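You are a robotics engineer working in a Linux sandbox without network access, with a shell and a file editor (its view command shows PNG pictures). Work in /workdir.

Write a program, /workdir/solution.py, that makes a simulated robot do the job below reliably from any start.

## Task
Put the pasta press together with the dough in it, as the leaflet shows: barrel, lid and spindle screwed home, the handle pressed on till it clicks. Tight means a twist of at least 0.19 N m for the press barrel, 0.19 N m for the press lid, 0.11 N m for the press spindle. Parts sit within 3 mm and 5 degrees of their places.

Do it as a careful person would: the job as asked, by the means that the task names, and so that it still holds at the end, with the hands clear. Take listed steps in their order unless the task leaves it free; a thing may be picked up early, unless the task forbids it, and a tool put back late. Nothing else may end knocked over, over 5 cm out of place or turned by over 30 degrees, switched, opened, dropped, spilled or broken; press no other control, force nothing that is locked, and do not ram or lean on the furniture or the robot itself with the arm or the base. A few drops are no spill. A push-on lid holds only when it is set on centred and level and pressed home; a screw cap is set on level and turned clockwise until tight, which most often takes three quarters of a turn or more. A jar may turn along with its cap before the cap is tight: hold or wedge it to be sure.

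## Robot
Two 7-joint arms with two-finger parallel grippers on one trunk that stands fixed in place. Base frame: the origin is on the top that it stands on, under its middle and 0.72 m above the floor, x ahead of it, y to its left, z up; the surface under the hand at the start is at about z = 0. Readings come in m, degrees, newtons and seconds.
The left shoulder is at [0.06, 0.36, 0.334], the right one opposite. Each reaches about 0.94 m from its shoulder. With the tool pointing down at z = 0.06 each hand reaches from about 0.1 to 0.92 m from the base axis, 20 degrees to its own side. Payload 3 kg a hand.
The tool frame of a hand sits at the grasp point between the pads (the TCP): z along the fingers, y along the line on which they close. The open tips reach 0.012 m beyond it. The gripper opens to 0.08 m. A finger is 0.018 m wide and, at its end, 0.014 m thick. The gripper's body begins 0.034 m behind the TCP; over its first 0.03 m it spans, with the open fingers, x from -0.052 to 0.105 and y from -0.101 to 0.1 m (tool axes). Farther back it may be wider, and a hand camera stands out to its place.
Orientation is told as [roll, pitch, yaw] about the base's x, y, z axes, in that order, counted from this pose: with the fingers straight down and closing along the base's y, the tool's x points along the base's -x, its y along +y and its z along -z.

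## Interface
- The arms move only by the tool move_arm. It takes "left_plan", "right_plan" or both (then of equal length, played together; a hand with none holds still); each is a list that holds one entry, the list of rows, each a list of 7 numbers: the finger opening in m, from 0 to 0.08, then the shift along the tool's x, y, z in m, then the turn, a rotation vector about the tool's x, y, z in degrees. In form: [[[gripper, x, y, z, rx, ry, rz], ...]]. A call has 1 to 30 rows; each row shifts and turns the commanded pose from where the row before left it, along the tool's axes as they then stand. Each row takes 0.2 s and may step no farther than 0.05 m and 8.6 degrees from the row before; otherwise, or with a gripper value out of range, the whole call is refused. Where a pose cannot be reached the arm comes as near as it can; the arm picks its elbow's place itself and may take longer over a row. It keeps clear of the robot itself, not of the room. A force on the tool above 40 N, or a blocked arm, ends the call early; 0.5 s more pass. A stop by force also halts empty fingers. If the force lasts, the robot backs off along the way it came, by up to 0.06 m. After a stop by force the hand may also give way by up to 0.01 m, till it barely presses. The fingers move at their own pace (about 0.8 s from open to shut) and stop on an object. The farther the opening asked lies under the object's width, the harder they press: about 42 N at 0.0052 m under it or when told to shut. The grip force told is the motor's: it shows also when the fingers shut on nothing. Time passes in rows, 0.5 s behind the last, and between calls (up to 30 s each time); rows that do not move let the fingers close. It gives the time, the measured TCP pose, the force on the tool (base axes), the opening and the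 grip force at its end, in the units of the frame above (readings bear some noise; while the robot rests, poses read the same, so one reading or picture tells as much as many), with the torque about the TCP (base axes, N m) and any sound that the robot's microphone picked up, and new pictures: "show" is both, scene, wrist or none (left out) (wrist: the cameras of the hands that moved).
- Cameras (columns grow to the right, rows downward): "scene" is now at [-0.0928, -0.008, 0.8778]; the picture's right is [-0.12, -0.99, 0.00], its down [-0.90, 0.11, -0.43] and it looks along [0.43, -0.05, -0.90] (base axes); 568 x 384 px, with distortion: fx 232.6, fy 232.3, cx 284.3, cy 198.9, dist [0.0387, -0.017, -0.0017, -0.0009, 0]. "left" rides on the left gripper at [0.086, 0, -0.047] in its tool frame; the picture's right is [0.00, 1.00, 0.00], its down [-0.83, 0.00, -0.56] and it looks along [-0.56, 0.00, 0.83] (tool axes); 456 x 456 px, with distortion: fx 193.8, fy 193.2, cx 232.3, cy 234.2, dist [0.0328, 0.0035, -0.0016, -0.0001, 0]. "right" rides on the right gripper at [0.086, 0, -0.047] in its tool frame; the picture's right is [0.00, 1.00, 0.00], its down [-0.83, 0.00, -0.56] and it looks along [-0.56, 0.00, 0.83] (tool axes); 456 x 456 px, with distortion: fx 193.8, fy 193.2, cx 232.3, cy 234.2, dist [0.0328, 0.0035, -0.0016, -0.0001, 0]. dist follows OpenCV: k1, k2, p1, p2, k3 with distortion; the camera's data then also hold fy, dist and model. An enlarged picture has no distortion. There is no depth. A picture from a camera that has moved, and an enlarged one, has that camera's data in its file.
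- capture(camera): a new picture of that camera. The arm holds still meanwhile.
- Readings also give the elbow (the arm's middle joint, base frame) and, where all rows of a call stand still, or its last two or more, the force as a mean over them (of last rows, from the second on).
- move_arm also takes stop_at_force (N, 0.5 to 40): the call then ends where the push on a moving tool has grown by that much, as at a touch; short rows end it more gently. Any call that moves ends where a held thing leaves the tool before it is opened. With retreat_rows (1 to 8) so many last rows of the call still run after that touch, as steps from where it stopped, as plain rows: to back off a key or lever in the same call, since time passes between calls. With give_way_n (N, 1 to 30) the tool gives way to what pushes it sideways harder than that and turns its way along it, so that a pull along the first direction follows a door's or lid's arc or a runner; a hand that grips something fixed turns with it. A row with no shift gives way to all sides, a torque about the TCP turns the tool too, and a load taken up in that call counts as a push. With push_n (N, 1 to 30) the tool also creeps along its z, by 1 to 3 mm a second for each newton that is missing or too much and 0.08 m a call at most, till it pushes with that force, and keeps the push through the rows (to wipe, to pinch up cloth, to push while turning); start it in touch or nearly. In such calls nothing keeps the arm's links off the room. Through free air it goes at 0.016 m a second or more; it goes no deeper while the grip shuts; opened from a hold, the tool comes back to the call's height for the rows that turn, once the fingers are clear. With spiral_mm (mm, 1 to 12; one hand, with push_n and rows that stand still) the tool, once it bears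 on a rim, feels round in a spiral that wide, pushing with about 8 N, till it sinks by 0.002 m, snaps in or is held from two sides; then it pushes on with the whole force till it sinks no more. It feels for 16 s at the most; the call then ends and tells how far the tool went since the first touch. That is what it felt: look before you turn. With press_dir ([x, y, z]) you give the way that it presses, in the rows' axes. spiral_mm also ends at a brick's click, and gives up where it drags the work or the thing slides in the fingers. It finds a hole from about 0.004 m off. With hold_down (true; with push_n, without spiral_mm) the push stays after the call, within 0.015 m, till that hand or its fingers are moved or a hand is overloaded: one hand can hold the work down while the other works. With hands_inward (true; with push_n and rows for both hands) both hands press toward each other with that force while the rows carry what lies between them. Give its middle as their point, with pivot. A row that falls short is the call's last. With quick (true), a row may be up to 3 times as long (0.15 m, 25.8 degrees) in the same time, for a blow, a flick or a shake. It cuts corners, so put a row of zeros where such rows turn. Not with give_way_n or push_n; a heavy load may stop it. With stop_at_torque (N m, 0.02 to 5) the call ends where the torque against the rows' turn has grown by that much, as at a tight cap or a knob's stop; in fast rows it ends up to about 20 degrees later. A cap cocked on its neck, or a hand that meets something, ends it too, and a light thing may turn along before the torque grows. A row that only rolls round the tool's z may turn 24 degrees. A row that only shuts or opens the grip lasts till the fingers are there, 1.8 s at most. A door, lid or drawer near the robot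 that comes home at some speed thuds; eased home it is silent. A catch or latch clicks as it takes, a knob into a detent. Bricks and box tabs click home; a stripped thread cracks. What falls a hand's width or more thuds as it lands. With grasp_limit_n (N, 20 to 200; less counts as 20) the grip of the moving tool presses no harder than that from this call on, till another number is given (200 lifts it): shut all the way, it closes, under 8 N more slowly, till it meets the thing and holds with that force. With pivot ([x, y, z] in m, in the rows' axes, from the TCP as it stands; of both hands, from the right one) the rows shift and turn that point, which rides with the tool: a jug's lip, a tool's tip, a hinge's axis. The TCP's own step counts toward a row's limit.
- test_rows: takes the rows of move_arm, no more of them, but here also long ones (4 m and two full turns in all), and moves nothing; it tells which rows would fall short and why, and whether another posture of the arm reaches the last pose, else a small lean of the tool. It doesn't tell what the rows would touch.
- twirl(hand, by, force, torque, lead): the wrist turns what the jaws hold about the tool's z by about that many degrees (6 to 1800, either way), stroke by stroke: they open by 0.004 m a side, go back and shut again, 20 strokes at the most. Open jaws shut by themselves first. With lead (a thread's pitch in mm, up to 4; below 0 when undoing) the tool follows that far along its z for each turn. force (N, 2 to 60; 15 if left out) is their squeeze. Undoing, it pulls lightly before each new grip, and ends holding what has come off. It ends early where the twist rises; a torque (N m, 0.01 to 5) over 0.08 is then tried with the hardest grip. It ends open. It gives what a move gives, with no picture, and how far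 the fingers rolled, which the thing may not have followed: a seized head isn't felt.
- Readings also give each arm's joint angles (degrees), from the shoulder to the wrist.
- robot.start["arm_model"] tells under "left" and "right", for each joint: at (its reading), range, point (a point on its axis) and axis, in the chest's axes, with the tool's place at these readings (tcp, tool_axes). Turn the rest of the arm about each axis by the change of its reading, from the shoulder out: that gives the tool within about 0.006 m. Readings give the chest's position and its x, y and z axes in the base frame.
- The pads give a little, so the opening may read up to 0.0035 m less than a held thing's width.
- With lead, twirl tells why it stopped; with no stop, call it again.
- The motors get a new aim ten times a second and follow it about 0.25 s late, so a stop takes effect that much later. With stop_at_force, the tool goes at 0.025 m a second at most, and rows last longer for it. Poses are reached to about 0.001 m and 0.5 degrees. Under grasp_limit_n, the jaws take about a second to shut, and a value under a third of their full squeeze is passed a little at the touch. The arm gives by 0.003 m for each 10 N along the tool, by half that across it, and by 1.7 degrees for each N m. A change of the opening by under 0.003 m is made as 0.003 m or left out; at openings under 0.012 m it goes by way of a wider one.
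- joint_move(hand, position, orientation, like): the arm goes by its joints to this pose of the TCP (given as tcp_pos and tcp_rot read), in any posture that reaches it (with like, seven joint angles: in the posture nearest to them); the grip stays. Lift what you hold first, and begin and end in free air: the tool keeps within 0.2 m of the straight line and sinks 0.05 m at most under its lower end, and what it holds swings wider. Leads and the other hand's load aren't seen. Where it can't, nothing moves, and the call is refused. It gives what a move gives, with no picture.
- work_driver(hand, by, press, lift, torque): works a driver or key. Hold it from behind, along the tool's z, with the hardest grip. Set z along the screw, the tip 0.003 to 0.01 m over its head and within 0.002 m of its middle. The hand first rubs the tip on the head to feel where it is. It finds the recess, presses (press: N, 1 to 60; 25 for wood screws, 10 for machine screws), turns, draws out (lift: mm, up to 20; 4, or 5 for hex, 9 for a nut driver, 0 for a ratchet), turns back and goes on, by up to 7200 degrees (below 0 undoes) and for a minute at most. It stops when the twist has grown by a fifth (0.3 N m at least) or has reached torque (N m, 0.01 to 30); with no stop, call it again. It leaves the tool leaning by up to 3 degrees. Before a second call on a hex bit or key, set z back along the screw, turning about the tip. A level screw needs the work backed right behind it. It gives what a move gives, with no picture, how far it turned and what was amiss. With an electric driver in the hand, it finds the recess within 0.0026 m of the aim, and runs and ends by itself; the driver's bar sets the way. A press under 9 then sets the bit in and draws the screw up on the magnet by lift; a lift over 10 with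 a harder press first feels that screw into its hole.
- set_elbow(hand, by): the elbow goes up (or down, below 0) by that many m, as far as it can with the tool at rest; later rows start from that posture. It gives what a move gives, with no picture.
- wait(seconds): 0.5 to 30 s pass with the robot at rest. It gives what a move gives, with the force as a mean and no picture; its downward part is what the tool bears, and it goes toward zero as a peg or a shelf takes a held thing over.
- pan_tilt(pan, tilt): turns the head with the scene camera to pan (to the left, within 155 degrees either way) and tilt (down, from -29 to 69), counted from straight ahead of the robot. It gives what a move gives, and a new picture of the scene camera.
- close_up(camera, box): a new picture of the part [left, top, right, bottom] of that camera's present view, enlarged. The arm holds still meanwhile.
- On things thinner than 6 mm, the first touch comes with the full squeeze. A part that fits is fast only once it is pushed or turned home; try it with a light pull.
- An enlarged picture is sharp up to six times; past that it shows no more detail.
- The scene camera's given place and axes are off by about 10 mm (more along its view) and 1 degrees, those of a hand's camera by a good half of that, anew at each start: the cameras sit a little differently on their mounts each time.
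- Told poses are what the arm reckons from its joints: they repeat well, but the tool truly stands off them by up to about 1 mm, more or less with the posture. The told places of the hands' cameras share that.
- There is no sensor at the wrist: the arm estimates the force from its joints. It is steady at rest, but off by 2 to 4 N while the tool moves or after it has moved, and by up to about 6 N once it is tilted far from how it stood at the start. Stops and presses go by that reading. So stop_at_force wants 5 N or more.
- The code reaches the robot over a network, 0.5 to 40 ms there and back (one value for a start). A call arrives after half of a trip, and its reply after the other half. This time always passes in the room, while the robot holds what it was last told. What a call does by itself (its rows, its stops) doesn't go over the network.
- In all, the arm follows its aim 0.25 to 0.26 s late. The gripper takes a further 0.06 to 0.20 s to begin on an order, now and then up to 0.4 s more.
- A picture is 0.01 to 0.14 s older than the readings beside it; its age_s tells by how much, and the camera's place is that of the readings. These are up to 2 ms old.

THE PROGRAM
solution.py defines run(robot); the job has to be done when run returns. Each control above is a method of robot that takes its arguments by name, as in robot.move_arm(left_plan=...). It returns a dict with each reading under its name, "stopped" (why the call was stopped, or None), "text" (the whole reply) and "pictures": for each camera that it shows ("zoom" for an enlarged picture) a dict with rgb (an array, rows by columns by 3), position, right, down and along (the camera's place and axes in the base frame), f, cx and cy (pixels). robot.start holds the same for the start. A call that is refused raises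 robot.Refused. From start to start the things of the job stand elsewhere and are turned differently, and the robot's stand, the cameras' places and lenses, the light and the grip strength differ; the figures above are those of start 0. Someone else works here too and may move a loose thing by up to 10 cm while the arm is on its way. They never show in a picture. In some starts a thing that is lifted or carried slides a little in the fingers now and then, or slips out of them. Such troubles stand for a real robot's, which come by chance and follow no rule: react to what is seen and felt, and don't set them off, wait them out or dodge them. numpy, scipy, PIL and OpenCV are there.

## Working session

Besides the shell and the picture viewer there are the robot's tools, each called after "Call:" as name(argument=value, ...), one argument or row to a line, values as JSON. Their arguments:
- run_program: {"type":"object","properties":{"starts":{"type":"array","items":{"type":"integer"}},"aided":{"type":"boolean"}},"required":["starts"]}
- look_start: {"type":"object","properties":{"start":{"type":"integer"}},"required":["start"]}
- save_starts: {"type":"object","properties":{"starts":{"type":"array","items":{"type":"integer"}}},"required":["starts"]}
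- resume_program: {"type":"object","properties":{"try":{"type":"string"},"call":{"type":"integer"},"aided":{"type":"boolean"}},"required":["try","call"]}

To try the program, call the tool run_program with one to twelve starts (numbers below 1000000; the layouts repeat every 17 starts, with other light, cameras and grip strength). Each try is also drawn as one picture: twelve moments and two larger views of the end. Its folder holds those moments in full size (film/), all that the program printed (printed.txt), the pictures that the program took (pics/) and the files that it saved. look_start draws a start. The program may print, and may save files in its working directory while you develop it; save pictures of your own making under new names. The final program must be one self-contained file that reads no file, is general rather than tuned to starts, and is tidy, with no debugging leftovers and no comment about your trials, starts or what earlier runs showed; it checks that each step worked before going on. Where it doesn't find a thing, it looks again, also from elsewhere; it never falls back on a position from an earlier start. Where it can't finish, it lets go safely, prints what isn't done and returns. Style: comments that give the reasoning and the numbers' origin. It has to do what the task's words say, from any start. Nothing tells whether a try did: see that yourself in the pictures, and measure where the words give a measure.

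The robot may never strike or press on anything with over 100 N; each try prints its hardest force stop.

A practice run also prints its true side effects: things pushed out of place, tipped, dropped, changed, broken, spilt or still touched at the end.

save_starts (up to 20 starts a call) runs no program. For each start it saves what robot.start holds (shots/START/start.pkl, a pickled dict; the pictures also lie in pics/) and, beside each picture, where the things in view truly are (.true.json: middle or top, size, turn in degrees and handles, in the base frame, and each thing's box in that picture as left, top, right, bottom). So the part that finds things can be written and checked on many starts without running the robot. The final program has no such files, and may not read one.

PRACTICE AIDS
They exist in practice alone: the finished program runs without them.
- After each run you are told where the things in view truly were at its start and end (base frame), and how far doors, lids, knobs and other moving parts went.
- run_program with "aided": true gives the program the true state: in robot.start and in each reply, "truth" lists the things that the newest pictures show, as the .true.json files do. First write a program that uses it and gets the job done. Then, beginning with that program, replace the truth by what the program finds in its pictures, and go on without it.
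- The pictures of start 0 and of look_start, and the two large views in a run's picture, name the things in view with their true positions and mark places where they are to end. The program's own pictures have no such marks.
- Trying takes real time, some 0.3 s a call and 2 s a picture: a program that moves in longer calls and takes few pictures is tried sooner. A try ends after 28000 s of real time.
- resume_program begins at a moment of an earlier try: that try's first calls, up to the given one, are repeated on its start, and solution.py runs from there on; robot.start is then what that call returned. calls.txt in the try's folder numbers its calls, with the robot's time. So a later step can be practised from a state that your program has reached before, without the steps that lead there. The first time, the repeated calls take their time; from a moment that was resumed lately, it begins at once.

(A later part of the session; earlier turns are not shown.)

```bash
cd /workdir/dev; cat src/40_camera.py src/50_shapes.py src/55_fitting.py
```

```text
# ------------------------------------------------------------------- cameras

# In the plane of View.chroma, with the grey table at the origin: hue and how far it may be off
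# (degrees), least and greatest distance from grey.
COLOURS = {"green": (140, 30, 0.16, 2), "brass": (71, 10, 0.62, 3), "bronze": (52, 9, 0.55, 2),
           "dough": (78, 14, 0.2, 0.7), "blue": (226, 25, 0.25, 3), "wood": (34, 12, 0.2, 0.8),
           "steel": (0, 360, -1, 0.2), "thread": (0, 360, -1, 0.18)}


class View:
    """A picture with its camera's pose (x right, y down, z along the view) and lens, and the
    robot's own parts that stand in it, as (shape, pose)."""

    def __init__(self, picture, camera, own=(), cast=(0, 0)):
        self.rgb = np.asarray(picture["rgb"])
        self.camera, self.own, self.cast = camera, own, cast
        self.f = np.array([picture["f"], picture.get("fy", picture["f"])])
        self.centre = np.array([picture["cx"], picture["cy"]])
        self.dist = np.array(picture.get("dist", np.zeros(5)))
        self.size = np.array(self.rgb.shape[1::-1])
        self.eye = camera[:3, 3]
        self.kept = {}

    def project(self, points):
        """Pixels of points in the base frame, by OpenCV's lens model; far off for what lies behind."""
        local = (np.asarray(points) - self.eye) @ self.camera[:3, :3]
        flat = local[..., :2] / np.maximum(local[..., 2:], 1e-4)
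        if self.dist.any():
            k1, k2, p1, p2, k3 = self.dist
            x, y = flat[..., 0], flat[..., 1]
            square = np.minimum(x * x + y * y, 3)  # the polynomial folds back outside the picture
            flat = (flat * (1 + square * (k1 + square * (k2 + square * k3)))[..., None]
                    + np.stack([2 * p1 * x * y + p2 * (square + 2 * x * x),
                                2 * p2 * x * y + p1 * (square + 2 * y * y)], -1) * (square < 3)[..., None])
        return np.clip(flat * self.f + self.centre, -1e4, 1e4)

    def rays(self, pixels):
        """Directions in which the pixels look, in the base frame."""
        flat = cv2.undistortPoints(((pixels - self.centre) / self.f)[:, None], np.eye(3), self.dist)[:, 0]
        return unit(np.c_[flat, np.ones(len(flat))]) @ self.camera[:3, :3].T

    def shows(self, pixels, border=2):
        return ((pixels >= border) & (pixels <= self.size - 1 - border)).all(-1)

    def pixel_size(self, point):
        """Metres that one pixel covers at a point."""
        return max((point - self.eye) @ self.camera[:3, 2], 0.02) / self.f[0]

    def smoothed(self, blur):
        blur = round(blur * 2) / 2 if blur > 1 else 0.7
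        if blur not in self.kept:
            self.kept[blur] = cv2.GaussianBlur(self.rgb.astype(np.float32), (0, 0), blur)
        return self.kept[blur]

    def colours(self, pixels, blur=0.7):
        """Colours at pixel positions, from the picture smoothed by blur pixels."""
        return sampled(self.smoothed(blur), pixels)

    def edge_field(self, slack):
        """At each pixel, how much of an edge lies within slack pixels (0 to 1), times the cosine
        and sine of twice its direction: light on dark and dark on light then count alike."""
        slack = max(round(slack * 2) / 2, 1)
        if ("edges", slack) not in self.kept:
            blur = max(0.7, slack / 2)
            gx, gy = (cv2.Sobel(self.smoothed(blur), -1, *d) / 8 for d in ((1, 0), (0, 1)))
            doubled = np.dstack([(gx * gx - gy * gy).mean(2), (2 * gx * gy).mean(2)])
            strength = np.sqrt((gx * gx + gy * gy).mean(2))
            field = doubled * (saturated(3 * max(blur, 1) * strength / edge_step(self.smoothed(blur)))
                               / (strength ** 2 + 1e-6))[..., None]
            self.kept["edges", slack] = cv2.GaussianBlur(field, (0, 0), slack / 2)
        return self.kept["edges", slack]

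    def chroma(self, blur):
        """Logarithms of red to green and of green to blue: they do not change with the light's strength."""
        return -np.diff(np.log(self.smoothed(blur) + 3), axis=-1)

    def paint(self, colour):
        """How much each pixel looks like a colour of COLOURS, from 0 to 1."""
        if colour not in self.kept:
            a, b = np.moveaxis(self.chroma(0.7) - np.float32(self.cast), -1, 0)
            hue, spread, least, most = COLOURS[colour]
            off = np.abs((np.degrees(np.arctan2(b, a)) - hue + 180) % 360 - 180)
            depth = np.hypot(a, b)
            like = ramp(spread - off, 6) * ramp(depth - least, 0.1) * ramp(most - depth, 0.1)
            if colour == "thread":  # grey as the table is, but it glints where the table is plain
                light = np.log(self.smoothed(0.7)[..., 1] + 10)
                blur = np.clip(0.003 / self.pixel_size(self.eye * [1, 1, 0]), 1.3, 12)
                swing = cv2.GaussianBlur(np.abs(light - cv2.GaussianBlur(light, (0, 0), blur)), (0, 0), blur / 2)
                like = like * ramp(swing - 0.05, 0.06)
            if colour in ("brass", "bronze"):  # where metal mirrors the lamp, its colour is burnt out
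                like = np.maximum(like, 0.6 * ramp(self.smoothed(0.7)[..., 0] - 235, 20))
            self.kept[colour] = like.astype(np.float32)
        return self.kept[colour]


def edge_step(colours):
    """A step of so many grey levels counts as half an edge; the top's marbling stays under it."""
    return 4.5 + 0.07 * colours.mean(-1)


def ramp(value, width):
    return np.clip(0.5 + value / width, 0, 1)


def sampled(image, pixels):
    flat = np.asarray(pixels, np.float32).reshape(-1, 2)
    rows = np.resize(flat, (len(flat) // 1000 + 1, 1000, 2))  # remap wants a picture of modest width
    found = cv2.remap(image, rows, None, cv2.INTER_LINEAR, borderMode=cv2.BORDER_REPLICATE)
    return found.reshape((-1,) + image.shape[2:])[:len(flat)].reshape(np.shape(pixels)[:-1] + image.shape[2:])


def saturated(strength):
    return strength ** 2 / (1 + strength ** 2)


def told_camera(picture):
    axes = np.array([picture["right"], picture["down"], picture["along"]]).T
    return pose(picture["position"], Rotation.from_matrix(axes).as_matrix())


def told_tool(reading, side):
    rotation = Rotation.from_euler("xyz", reading[side + "_tcp_rot"], degrees=True).as_matrix()
    return pose(reading[side + "_tcp_pos"], rotation @ TOOL_DOWN)


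# -------------------------------------------------------------------- shapes
# A shape is a few solids, given in mm. A solid tells which points lie in it, and which
# edges an eye sees on it: their points and directions, and which of them are outline.

class Lathe:
    """A solid of revolution about z. Its profile (radius, z) runs from the bottom outward,
    up the outside and back inward over the top."""

    CELL = 0.2 * MM

    def __init__(self, profile, frame=np.eye(4)):
        self.profile, self.frame = np.array(profile, float) * MM, frame
        self.low = self.profile[:, 1].min() - MM
        cells = (self.profile - [0, self.low]) / self.CELL
        self.section = np.zeros((cells.max(0).astype(int) + 6)[::-1], np.uint8)
        cv2.fillPoly(self.section, [cells.round().astype(np.int32)], 1)
        self.section = cv2.erode(self.section, np.ones((3, 3)))  # so that no edge hides itself
        radius = self.profile[:, 0].max()
        self.bounds = np.array([[-radius, -radius, self.low + MM], [radius, radius, self.profile[:, 1].max()]])
        along = unit(np.roll(self.profile, -1, 0) - self.profile)
        self.normals = np.c_[along[:, 1], -along[:, 0]]

    def holds(self, points):
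        column = np.minimum(np.hypot(points[..., 0], points[..., 1]) / self.CELL, self.section.shape[1] - 1)
        row = np.clip((points[..., 2] - self.low) / self.CELL, 0, self.section.shape[0] - 1)
        return self.section[row.round().astype(int), column.round().astype(int)] > 0

    def edges(self, eye, step):
        found = []
        for i, (radius, z) in enumerate(self.profile):
            if radius > 0:
                angle = np.linspace(0, 2 * np.pi, int(2 * np.pi * radius / step) + 4, endpoint=False)
                out = np.c_[np.cos(angle), np.sin(angle), 0 * angle]
                points = radius * out + z * Z
                facing = [((eye - points) * (r * out + h * Z)).sum(1) > 0 for r, h in self.normals[[i - 1, i]]]
                seen = facing[0] | facing[1]
                found.append((points[seen], np.cross(Z, out)[seen], (facing[0] ^ facing[1])[seen]))
            # The two lines along which the eye grazes the outer face that starts here.
            (r, h), end = self.normals[i], self.profile[(i + 1) % len(self.profile)]
            count = int(abs(end[1] - z) / step + 0.3)
            if r > 0.5 and count:
                cosine = (radius - h / r * (eye[2] - z)) / max(np.hypot(*eye[:2]), 1e-6)
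                for sign in (-1, 1) if abs(cosine) < 1 else ():
                    angle = np.arctan2(eye[1], eye[0]) + sign * np.arccos(cosine)
                    out = np.array([np.cos(angle), np.sin(angle), 0])
                    found.append(line(radius * out + z * Z, end[0] * out + end[1] * Z, count, True))
        return found


class Block:
    """A box between two corners; rounded edges stand back from the sharp ones by inset."""

    def __init__(self, low, high, inset=0.0, frame=np.eye(4)):
        self.bounds, self.inset, self.frame = np.array([low, high], float) * MM, inset * MM, frame

    def holds(self, points):
        skin = self.inset + 0.2 * MM
        return ((points > self.bounds[0] + skin) & (points < self.bounds[1] - skin)).all(-1)

    def edges(self, eye, step):
        found, inner = [], self.bounds + [[self.inset], [-self.inset]]
        for along, ends in itertools.product(range(3), itertools.product((0, 1), repeat=2)):
            across = [(along + 1) % 3, (along + 2) % 3]
            facing = [(eye[k] > self.bounds[e, k]) == e for k, e in zip(across, ends)]
            if any(facing):
                both = inner.copy()
                both[:, across] = inner[list(ends), across]
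                count = int((both[1, along] - both[0, along]) / step) + 1
                found.append(line(*both, count, not all(facing)))
        return found


class Wire(Block):
    """Straight edges without a body, as pairs of ends."""

    def __init__(self, ends, frame=np.eye(4)):
        super().__init__(np.min(ends, (0, 1)), np.max(ends, (0, 1)), frame=frame)
        self.ends = np.array(ends) * MM

    def holds(self, points):
        return np.zeros(points.shape[:-1], bool)

    def edges(self, eye, step):
        return [line(a, b, int(np.linalg.norm(b - a) / step) + 1, True) for a, b in self.ends]


def line(start, end, count, outline):
    share = (np.arange(count)[:, None] + 0.5) / count
    return start + share * (end - start), np.tile(unit(end - start), (count, 1)), np.full(count, outline)


class Shape:
    def __init__(self, *solids):
        self.solids = solids
        corners = np.vstack([apply(s.frame, grid(*s.bounds.T)) for s in solids])
        self.bounds = np.array([corners.min(0), corners.max(0)])
        self.middle = self.bounds.mean(0)
        self.reach = np.linalg.norm(np.ptp(self.bounds, axis=0)) / 2

    def holds(self, points):
        return np.any([s.holds(apply(inverse(s.frame), points)) for s in self.solids], 0)

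    def hides(self, points, eye):
        """Which of the points does the shape hide from the eye? Each line of sight is tried
        where it crosses a solid's bounds, in steps that begin short for an edge's own lip."""
        hidden = np.zeros(len(points), bool)
        for s in self.solids:
            back = inverse(s.frame)
            start = apply(back, points)
            sight = apply(back, eye) - start + 1e-9
            ends = (s.bounds[:, None] - start) / sight
            near = np.maximum(ends.min(0).max(1), 0.5 * MM / np.linalg.norm(sight, axis=1))
            far = np.minimum(ends.max(0).min(1), 1)
            i = np.flatnonzero((near < far) & ~hidden)
            shares = near[i, None] + (far - near)[i, None] * np.linspace(0.01, 1, 24) ** 1.7
            hidden[i] = s.holds(start[i, None] + shares[..., None] * sight[i, None]).any(1)
        return hidden

    def edges(self, eye, step):
        """Points, directions and outline flags of the edges in sight, in the shape's frame."""
        found = [(apply(s.frame, p), d @ s.frame[:3, :3].T, o)
                 for s in self.solids for p, d, o in s.edges(apply(inverse(s.frame), eye), step)]
        points, directions, outline = (np.concatenate(column) for column in zip(*found))
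        seen = ~self.hides(points, eye)
        return points[seen], directions[seen], outline[seen]

    @functools.cache
    def cloud(self, step=4 * MM):
        """Points that fill the shape, for keeping clear of it."""
        clouds = []
        for s in self.solids:
            points = grid(*[np.linspace(a + MM / 2, b - MM / 2, int((b - a) / step) + 2) for a, b in s.bounds.T])
            rims = [p for eye in (*np.eye(3), *-np.eye(3)) for p, _, _ in s.edges(eye, step)]
            clouds.append(apply(s.frame, np.vstack([points[s.holds(points)], *rims])))
        cloud = np.vstack(clouds)
        return cloud[np.unique((cloud / step * 1.5).round(), axis=0, return_index=True)[1]]


# ------------------------------------------------- fitting shapes to pictures

def edge_strength(view, pixels, normals, offsets, blur):
    """How much of an edge there is (0 to 1) at offsets along each point's normal."""
    along = normals[:, ::-1] * [1, -1]
    spots = pixels[:, None] + offsets[:, None] * normals[:, None]
    half = max(blur, 1.0) * normals[:, None]
    step = np.mean([view.colours(spots + aside + half, blur) - view.colours(spots + aside - half, blur)
                    for aside in np.array([-1.5, 0, 1.5])[:, None, None, None] * blur * along[:, None]], 0)
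    return 1.5 * np.linalg.norm(step, axis=-1) / np.sqrt(3) / edge_step(view.colours(spots, blur))


def in_sight(view, points, others=()):
    """Which points are hidden neither by the camera's own hand nor by the other things?"""
    seen = view.shows(view.project(points))
    for shape, at in [*others, *view.own]:
        back = inverse(at)
        seen[seen] = ~shape.hides(apply(back, points[seen]), apply(back, view.eye))
    return seen


def edges_in(view, shape, at, step, others=()):
    """A shape's edge points that a picture shows: in the base frame, as pixels with their
    normals, and with their weights (an outline is surer to show than a crease)."""
    points, directions, outline = shape.edges(apply(inverse(at), view.eye), step)
    points, directions = apply(at, points), directions @ at[:3, :3].T
    pixels = view.project(points)
    along = view.project(points + 0.1 * MM * directions) - pixels
    seen = in_sight(view, points, others)
    seen &= np.linalg.norm(along, axis=1) * view.pixel_size(apply(at, shape.middle)) > 0.02 * MM
    return points[seen], pixels[seen], unit(along[seen])[:, ::-1] * [1, -1], np.where(outline[seen], 1.0, 0.4)


def edge_peaks(view, pixels, normals, reach, blur):
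    """The edges within reach (pixels) along each normal: their offsets and worth, (n, m) each."""
    spacing = max(blur, 1.0) / 2
    offsets = np.arange(-int(reach / spacing) - 1, int(reach / spacing) + 2) * spacing
    strength = edge_strength(view, pixels, normals, offsets, blur)
    before, middle, after = strength[:, :-2], strength[:, 1:-1], strength[:, 2:]
    peak = (middle > before) & (middle >= after)
    exact = (before - after) / np.minimum(before - 2 * middle + after, -1e-6) / 2
    return offsets[1:-1] + spacing * np.clip(exact, -0.5, 0.5), saturated(middle) * peak


def pulled(offsets, worth, expected, spread):
    """Where the edges near the expected offsets draw each point, and how firmly (0 to 1)."""
    share = worth * np.exp(-0.5 * ((offsets - expected[:, None]) / spread) ** 2)
    total = share.sum(1)
    return (share * offsets).sum(1) / np.maximum(total, 1e-9), total / (total + 0.25)


def outline_scores(view, shape, poses, slack, others=(), count=120):
    """How well a picture's edges agree with a shape at each of many like poses (about 0 for
    none, up to 1), forgiving errors of slack m. The first pose settles which edges show."""
    size = view.pixel_size(apply(poses[0], shape.middle))
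    points, _, normals, weights = edges_in(view, shape, poses[0], max(shape.reach / 14, 2 * size), others)
    if len(points) < 8:
        return np.zeros(len(poses))
    some = np.linspace(0, len(points) - 1, min(count, len(points))).astype(int)
    pixels = view.project(apply(poses, apply(inverse(poses[0]), points[some])))
    x, y = normals[some].T
    agreement = sampled(view.edge_field(slack / size), pixels) * np.c_[x * x - y * y, 2 * x * y]
    return (agreement.sum(-1) * view.shows(pixels)) @ weights[some] / weights[some].sum()


def twisted(at, middle, six):
    """The pose moved by a shift and a small turn about a point, both in base axes."""
    return pose(middle) @ nudge(six) @ pose(-middle) @ at


def refine(views, shape, at, freedom, reach, others=()):
    """Draw a shape's edges onto the pictures' from up to reach m off. Each row of freedom is a
    motion (shift, turn about the shape's middle) of the size that is to be expected.
    Gives the pose and the share of its edges that the pictures then bear out."""
    moved = np.zeros(len(freedom))
    middle = apply(at, shape.middle)
    sizes = [view.pixel_size(middle) for view in views]
    least = 2.5 * min(sizes)
    for span in np.geomspace(max(reach, least), least, max(int(np.log2(max(reach / least, 1)) + 2.5), 2)):
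        found = []
        for view, size in zip(views, sizes):
            points, pixels, normals, weights = edges_in(view, shape, at, max(shape.reach / 30, 2 * size), others)
            if len(points) >= 6:
                far = max(span / size, 2.5)
                slopes = np.array([((view.project(points + 0.01 * (f[:3] + np.cross(f[3:], points - middle)))
                                     - pixels) * normals).sum(1) / 0.01 for f in freedom]).T
                found.append((*edge_peaks(view, pixels, normals, far, max(0.7, far / 6)), slopes, weights, far, size))
        if not found:
            return at, 0.0
        # Neighbouring points err alike: all of them together count as 40 measurements.
        each = 40 / sum(len(f[0]) for f in found)
        step = np.zeros(len(freedom))
        for narrowing in np.geomspace(2, 5, 6):
            matrix, pull = np.eye(len(freedom)), -moved
            for offsets, worth, slopes, weights, far, _ in found:
                spread = max(far / narrowing, 0.7)
                target, firm = pulled(offsets, worth, slopes @ step, spread)
                weighted = slopes.T * weights * firm * each / spread ** 2
                matrix, pull = matrix + weighted @ slopes, pull + weighted @ target
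            step = np.linalg.solve(matrix, pull)
        at, moved = twisted(at, middle, step @ freedom), moved + step
        middle = apply(at, shape.middle)
    borne = [(worth * (np.abs(offsets - (slopes @ step)[:, None]) < max(1.2, 0.25 * MM / size))).max(1) @ weights
             for offsets, worth, slopes, weights, _, size in found]
    return at, float(sum(borne) / sum(f[3].sum() for f in found))


def freedom_of(shifts=(), turns=()):
    """Rows for refine from (direction, m) and (axis, degrees) pairs."""
    return np.array([[*(d * np.asarray(v)), 0, 0, 0] for v, d in shifts]
                    + [[0, 0, 0, *(np.radians(d) * np.asarray(v))] for v, d in turns])
```

```bash
cd /workdir/dev; cat src/60_arm.py src/65_eye.py src/70_relief.py src/72_parts.py
```

```text
# ---------------------------------------------------------------------- arms

class Trouble(Exception):
    """A step did not go as it should. The job takes it up again from a fresh look."""


class Hopeless(Exception):
    """Trying again would not help."""


class Hindered(Trouble):
    """An arm did not get where it was sent."""


class Refusal(Trouble):
    """The robot did not take a call."""


class Lost(Trouble):
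    """A thing has to be looked for again, first near a spot."""

    def __init__(self, part, spot, why):
        super().__init__(why)
        self.part, self.spot = part, spot


class Link:
    """The line to the robot; it keeps the newest readings, and counts the clicks heard."""

    def __init__(self, robot):
        self.robot, self.reading, self.clicks = robot, robot.start, 0

    def call(self, control, **arguments):
        try:
            reply = getattr(self.robot, control)(**arguments)
        except self.robot.Refused as refusal:
            raise Refusal(f"{control} was refused: {refusal}") from refusal
        if "left_tcp_pos" in reply:
            self.reading = reply
            self.clicks += bool(re.search("heard.*(snap|click)", reply["text"]))
        return reply


class Arm:
    SHORTEST_LEG, LONGEST_LEG = 12, 70  # degrees of any joint in one joint move

    def __init__(self, link, side):
        self.link, self.side = link, side
        self.asked = min(self.opening, WIDE)  # every row repeats the opening that was last asked for
        self.held = None

    def call(self, control, **arguments):
        """Tells why the call was stopped, if it was. The robot also tells of a loss where a soft
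        thing merely gives, so it is the grip that says whether the part is still there."""
        stopped = self.link.call(control, **arguments)["stopped"]
        if self.held and not self.gripping:
            part, self.held = self.held.part, None
            raise Lost(part, self.tool[:3, 3], f"the {part.name} has slipped out of the fingers")
        return None if stopped and "left the tool" in stopped else stopped

    def read(self, name):
        return np.array(self.link.reading[f"{self.side}_{name}"])

    tool = property(lambda self: told_tool(self.link.reading, self.side))
    joints = property(lambda self: self.read("joint angles"))
    opening = property(lambda self: float(self.read("gripper_width")))
    squeeze = property(lambda self: float(self.read("gripper_force")))
    gripping = property(lambda self: self.squeeze > 0.5 and self.opening > 3 * MM)
    force = property(lambda self: self.read("ft_force"))

    def play(self, steps, **options):
        """Rows from (shift, turn) steps in tool axes. Tells why the call was stopped, if it was."""
        rows = [[float(self.asked), *map(float, step)] for step in steps]
        for i in range(0, len(rows), 30):
            stopped = self.call("move_arm", **{self.side + "_plan": [rows[i:i + 30]]}, **options)
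            if stopped:
                return stopped
        return None

    def slide(self, goal, pace=0.01, **options):
        """A straight move at pace m a row; at 0.01, a bump stays well under 100 N."""
        distance, angle = gap(self.tool, goal)
        way = between(self.tool, goal, int(max(distance / pace, angle / 6)) + 2)
        steps = inverse(way[:-1]) @ way[1:]
        return self.play(np.c_[steps[:, :3, 3], Rotation.from_matrix(steps[:, :3, :3]).as_rotvec(degrees=True)],
                         **options)

    def settle(self, goal, within=0.5 * MM, pace=0.01):
        """A straight move through free air; the arm stops up to 1 mm short, so the rest is added."""
        for _ in range(4):
            distance, angle = gap(self.tool, goal)
            if distance < within and angle < within / MM:
                return
            stopped = self.slide(goal, pace)
            if stopped:
                raise Hindered(f"the {self.side} arm was stopped: {stopped}")
        if gap(self.tool, goal)[0] > within + 2 * MM:
            raise Hindered(f"the {self.side} arm falls short")

    def jaws(self, opening, **options):
        self.asked = float(np.clip(opening, 0, WIDE))
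        self.play(np.zeros((2, 6)), **options)

    def swing(self, way):
        """Go through the postures by joint moves. False where the robot refuses to."""
        return all(self.leg(a, b) for a, b in zip([self.joints, *way], way))

    def leg(self, start, end):
        """One joint move. A long one is halved so that it keeps to the way that was checked,
        and so is a refused one: with a load, the robot takes a wrist through its dead point
        only in short steps."""
        span = np.abs(end - start).max()
        if span <= self.LONGEST_LEG:
            tool = tool_poses(self.side, end)[0]
            angles = Rotation.from_matrix(tool[:3, :3] @ TOOL_DOWN).as_euler("xyz", degrees=True)
            try:
                stopped = self.call("joint_move", hand=self.side, position=tool[:3, 3].tolist(),
                                    orientation=angles.tolist(), like=end.tolist())
            except Refusal:
                if span < self.SHORTEST_LEG:
                    return False
            else:
                if stopped:
                    raise Hindered(f"the {self.side} arm was stopped: {stopped}")
                left = np.abs(self.joints - end).max()
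                return self.leg(self.joints, end) if 10 < left < span - 1 and self.link.reading["stopped"] else True
        return self.leg(start, (start + end) / 2) and self.leg((start + end) / 2, end)


# -------------------------------------------------------------- hand cameras

# Where a camera is told to sit, in tool axes; it sees 47 degrees (a cosine of 0.68) round its axis.
CAMERA, CAMERA_AXIS = np.array([[0.086, 0, -0.047], [-0.56, 0, 0.83]])
# The edges of one finger that stand out in its camera's picture, in mm in tool axes with y
# counted from the pad: the pad's back face, its side, the slanting shank and the tip.
FINGER_EDGES = np.array([
    [(8.87, 0.6, -4.83), (8.87, 7.3, -4.83)], [(-8.83, 0.6, -4.89), (-8.83, 6, -4.89)],
    [(8.22, -0.05, -4.83), (2.52, -0.05, -4.85)], [(-2.48, -0.05, -4.87), (-8.18, -0.05, -4.89)],
    [(8.86, 9.5, -3.87), (8.82, 9.5, 7.03)], [(8.92, 14.33, -3.87), (8.88, 14.33, 7.03)],
    [(9.48, 7.67, -5.37), (9.52, 15.41, -17.37)], [(-9.44, 8.34, -5.43), (-9.4, 14.63, -17.43)],
    [(9.48, 15.29, -5.37), (9.5, 18.89, -10.87)], [(7.75, 2, 11.21), (7.75, 12, 11.21)]])


def hand_shape(opening):
    """What the hand hides from its own camera, with about 1 mm to spare all round."""
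    solids = [Block((-26, -102, -110), (24, 102, -33))]
    for half in (0, 180):
        finger = pose(rotation=turn(Z, half)) @ pose(opening / 2 * Y)
        solids += [Block((-10, 0, -6), (10, 15.5, 13), frame=finger),
                   Block((-10.6, -4.5, -42), (10.6, 4.5, 2), frame=finger @ pose((0, 0.0115, -0.005), turn(X, 32))),
                   Block((-13, 8, -35), (13, 40, -27), frame=finger)]
    return Shape(*solids)


class Eye:
    """The camera on one hand."""

    def __init__(self, arm):
        self.arm = arm
        self.lens = arm.link.call("capture", camera=arm.side)["pictures"][arm.side]
        self.mount = inverse(arm.tool) @ told_camera(self.lens)
        self.cast = None

    def view(self, picture):
        arm = self.arm
        load = [(arm.held.part.shape, arm.tool @ inverse(arm.held.hold.grasp))] if arm.held else []
        return View(picture, arm.tool @ self.mount, [(hand_shape(arm.opening), arm.tool), *load], self.cast)

    def snap(self):
        return self.view(self.arm.link.call("capture", camera=self.arm.side)["pictures"][self.arm.side])

    def enlarged(self, middle, side):
        """A square of the present view; an enlargement shows no more detail past six times."""
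        size = np.array(self.lens["rgb"].shape[1::-1])
        side = int(np.clip(side, size.min() / 6, size.min() - 1))
        corner = np.clip(np.subtract(middle, side / 2), 0, size - 1 - side).astype(int)
        reply = self.arm.link.call("close_up", camera=self.arm.side, box=[*corner.tolist(), *(corner + side).tolist()])
        return self.view(reply["pictures"]["zoom"])

    def close_up(self, points, margin):
        """A picture that takes in the points with a margin (m) round them."""
        whole = self.view(self.lens)
        pixels = np.clip(whole.project(points), 0, whole.size)
        return self.enlarged((pixels.min(0) + pixels.max(0)) / 2,
                             np.ptp(pixels, axis=0).max() + 2 * margin / whole.pixel_size(np.mean(points, 0)))

    def calibrate(self):
        """The camera sits some mm and a degree off its told place. The hand's own open fingers
        are a known pattern in its view, so fitting their edges tells where it truly sits."""
        tool = self.arm.tool
        finger = FINGER_EDGES + [0, self.arm.opening / 2 / MM, 0]
        fingers = [finger, finger * [1, -1, 1]]
        views = [self.close_up(apply(tool, f.reshape(-1, 3) * MM), 0.012) for f in fingers]
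        found, agreement = fit_fingers(views, Shape(Wire(np.vstack(fingers))), tool)
        if agreement > 0.5:
            self.mount = inverse(found) @ tool @ self.mount
        return agreement > 0.5


def fit_fingers(views, pattern, tool):
    for view in views:
        view.own = ()
    poses = tool @ pose(np.vstack([np.zeros(3), grid(*[np.arange(-21, 21.1, 1.5) * MM] * 3)]))
    scores = sum(outline_scores(view, pattern, poses, 0.8 * MM, count=60) for view in views)
    freedom = freedom_of([(a, 5 * MM) for a in np.eye(3)], [(a, 2) for a in np.eye(3)])
    fits = [refine(views, pattern, poses[i], freedom, 2 * MM) for i in np.argsort(-scores)[:12:3]]
    return refine(views, pattern, max(fits, key=lambda fit: fit[1])[0], freedom, 0.5 * MM)
# ------------------------------------------------- what stands on the table

CEILING = 0.27  # nothing on the table is taken to be taller than this


def relief(views):
    """Points on the things that pictures from a few places show, by sweeping a level plane up
    through the scene: where it meets a surface, the pictures laid onto it agree. The last
    picture is the middle one; of two opposite ones the better counts, as one may be blocked."""
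    def prepared(view):
        lens = np.array([[view.f[0], 0, view.centre[0]], [0, view.f[1], view.centre[1]], [0, 0, 1]])
        image = np.sqrt(cv2.undistort(view.smoothed(0.7), lens, view.dist))
        # Fine detail alone is compared: the exposure changes from picture to picture.
        return image - cv2.GaussianBlur(image, (0, 0), 3), lens @ view.camera[:3, :3].T

    def from_plane(view, matrix, height):
        return matrix @ np.array([X, Y, height * Z - view.eye]).T

    middle = views[-1]
    images, matrices = zip(*map(prepared, views))
    heights = middle.eye[2] - 1 / np.linspace(1 / (middle.eye[2] + 0.03), 1 / (middle.eye[2] - CEILING), 80)
    costs = []
    for height in heights:
        back = np.linalg.inv(from_plane(middle, matrices[-1], height))
        unlike = [cv2.GaussianBlur(cv2.transform(cv2.absdiff(images[-1], cv2.warpPerspective(
            image, from_plane(view, matrix, height) @ back, tuple(middle.size.tolist()),
            flags=cv2.INTER_LINEAR | cv2.WARP_INVERSE_MAP)), np.ones((1, 3))), (0, 0), 1.6)
            for view, image, matrix in zip(views[:-1], images, matrices)]
        costs.append(np.minimum(unlike[0], unlike[2]) + np.minimum(unlike[1], unlike[3]))
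    costs = np.array(costs)
    best, least = costs.argmin(0), costs.min(0)
    rival = np.where(np.abs(np.arange(len(heights))[:, None, None] - best) > 6, costs, np.inf).min(0)
    sure = (least < 0.62 * rival) & (rival - least > 0.25) & (best < len(heights) - 1)
    # A true surface shows as a patch of like heights; what is left are chance matches.
    levels = np.where(sure, best + 1, 0).astype(np.int16)
    cv2.filterSpeckles(levels, 0, 30, 2)
    # An edge lends its height to the plain ground beside it, so only the edge itself is kept.
    slope = sum(np.abs(cv2.Sobel(images[-1], -1, *d)).sum(2) for d in ((1, 0), (0, 1)))
    row, column = np.nonzero(levels * (slope > 0.5 * cv2.dilate(slope, np.ones((7, 7)))))
    rays = np.c_[column, row, np.ones(len(row))] @ np.linalg.inv(matrices[-1]).T
    points = middle.eye + rays * ((heights[best[row, column]] - middle.eye[2]) / rays[:, 2])[:, None]
    return points[(rays[:, 2] < -0.5 * np.linalg.norm(rays, axis=1)) & in_sight(middle, points)]


def colour_cast(view):
    """The chroma of the grey table top, which is the commonest one under the camera."""
    ground = view.eye * [1, 1, 0] + grid(*[np.linspace(-0.25, 0.25, 50)] * 2, [0])
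    found = sampled(view.chroma(2), view.project(ground[in_sight(view, ground)]))
    cast = np.median(found, 0)
    for _ in range(5):
        cast = np.median(found[np.argsort(np.linalg.norm(found - cast, axis=1))[:len(found) // 3]], 0)
    return cast
# ------------------------------------------------------- the press's parts
# Sizes in mm, measured in close-ups. Each part's z is its axis as it goes into the press,
# counted from its foot.

class Part:
    """A rigid thing: its solids by colour, and the ways in which it can rest on a level top,
    as (tilt about its y, roll about its x, the turn after which it looks the same again)."""

    def __init__(self, name, rests, **coats):
        self.name = name
        self.coats = {colour: Shape(*solids) for colour, solids in coats.items()}
        self.shape = Shape(*itertools.chain(*coats.values()))
        self.cloud = self.shape.cloud()
        self.rests = []
        for tilt, roll, period in rests:
            rest = pose(rotation=turn(Y, tilt) @ turn(X, roll)) @ pose(-self.shape.middle)
            self.rests.append((shifted(rest, -apply(rest, self.cloud)[:, 2].min() * Z), np.arange(0, period or 1, 10)))


def standing_at(x, profile):
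    return Lathe(profile, pose(x * MM * X))


UPRIGHT, UPSIDE_DOWN, LYING = (0, 0, 0), (180, 0, 0), (90, 0, 360)
RING = Lathe([(15.85, 100), (22.56, 100), (22.56, 110), (20.4, 110), (19.33, 108.9), (19.33, 102.1), (15.85, 102.1)])
STAND = Part("stand", [(0, 0, 180)], brass=[RING],
             green=[Block((-85, -70, 0), (85, 70, 12), 1.2), Block((-70, -33, 90), (70, 33, 100), 1)],
             steel=[standing_at(x, profile) for x in (-56, 56) for profile in (
                 [(0, 12), (6, 12), (6, 90), (0, 90)], [(0, 100), (7.5, 100), (7.5, 105), (4, 109), (0, 109)])])
SOCKET = Part("brass ring", [UPRIGHT], brass=[RING])
HOLDER = Part("holder", [(0, 0, 90)], wood=[Block((-29.6, -29.6, 0), (29.6, 29.6, 36), 0.4),
                                            Lathe([(6.5, 35.9), (6.6, 35.9), (6.6, 36), (6.5, 36)])])
BOARD = Part("board", [(0, 0, 90)], wood=[Block((-37.5, -37.5, 0), (37.5, 37.5, 10), 0.4)])  # too low for the relief
DISC = [(0, 0), (17.85, 0), (18.95, 1.1), (18.95, 14.9), (17.85, 16), (0, 16)]
DIE = Part("die", [UPRIGHT, (90, 0, 180)], bronze=[Lathe(DISC)])
LAID_DIE = Part("die in its ring", [UPRIGHT], bronze=[Lathe(DISC, pose(0.1021 * Z))], brass=[RING])
BARREL = Part("barrel", [(92.6, 0, 360), UPRIGHT, UPSIDE_DOWN],
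              brass=[Lathe([(23.3, 0), (26.2, 0), (27, 0.8), (27, 13.5), (23.4, 16.2), (23.4, 83), (22.8, 95),
                            (20.5, 95), (20.5, 11), (23.3, 11)])])
ROLL = [(0, 0), (16, 0), (17.4, 1.4), (17.4, 48.6), (16, 50), (0, 50)]
DOUGH = Part("dough", [UPRIGHT, (90, 0, 180)], dough=[Lathe(ROLL)])
PISTON = Part("piston", [UPRIGHT, LYING, UPSIDE_DOWN, (128, 0, 360)],
              blue=[Lathe([(0, 0), (18.1, 0), (19.1, 1), (19.1, 11.1), (18.1, 12.1), (7.9, 12.1), (7.9, 25.1),
                           (7, 26), (0, 26)])])
LID = Part("lid", [UPRIGHT, UPSIDE_DOWN, LYING, (132, 0, 360)],
           brass=[Lathe([(23.5, 0), (26.7, 0), (27.7, 1), (27.7, 17.1), (26.7, 18.1), (13, 18.1), (13, 33.2),
                         (12, 34.2), (7.8, 34.2), (6.5, 32.9), (6.5, 12), (23.5, 12)])])
# The square on the spindle's head may stand at any angle; here it is taken as round. From afar its
# shank is a plain rod; from near by it shows ridges 4 mm apart.
HEAD = [(12.75, 70), (12.75, 81.9), (5, 81.9), (5, 93.7), (0, 93.7)]
SPINDLE = Part("spindle", [(84, 0, 360)], thread=[Lathe([(0, 0), (4.5, 0), (5.5, 1), (5.5, 70), *HEAD])])
RIDGED = Shape(Lathe([(0, 0), *((6 if z % 4 else 4.75, z) for z in range(0, 71, 2)), *HEAD]))
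SQUARE = Part("square", [(0, 0, 90)],
              steel=[Lathe([(0, 70), *HEAD[:2], (0, 81.9)]), Block((-4.5, -4.5, 81), (4.5, 4.5, 93.8), 0.15)])
HANDLE = Part("handle", [(0, roll, 180) for roll in (0, 90, 180, 270)],
              steel=[Block((-12.9, -10.9, 0), (12.9, 10.9, 18.8), 0.3)],
              wood=[Lathe([(0, 12.9), (5.9, 12.9), (8.7, 30), (8.7, 67), (6.9, 68.8), (0, 68.8)],
                          pose(0.0095 * Z, turn(Y, end))) for end in (-90, 90)])
HOLE = Shape(Wire([[turn(Z, a) @ (4.8, y, 0) for y in (-4, 4)] for a in range(0, 360, 90)]))


@functools.cache
def squeezed(opening):
    """In the jaws the dough flattens along its whole length, to 0.6 mm more than they read."""
    return Part("dough", [UPRIGHT], dough=[Lathe(ROLL, np.diag([1, min((opening + 0.6 * MM) / 0.0348, 1), 1, 1]))])
```

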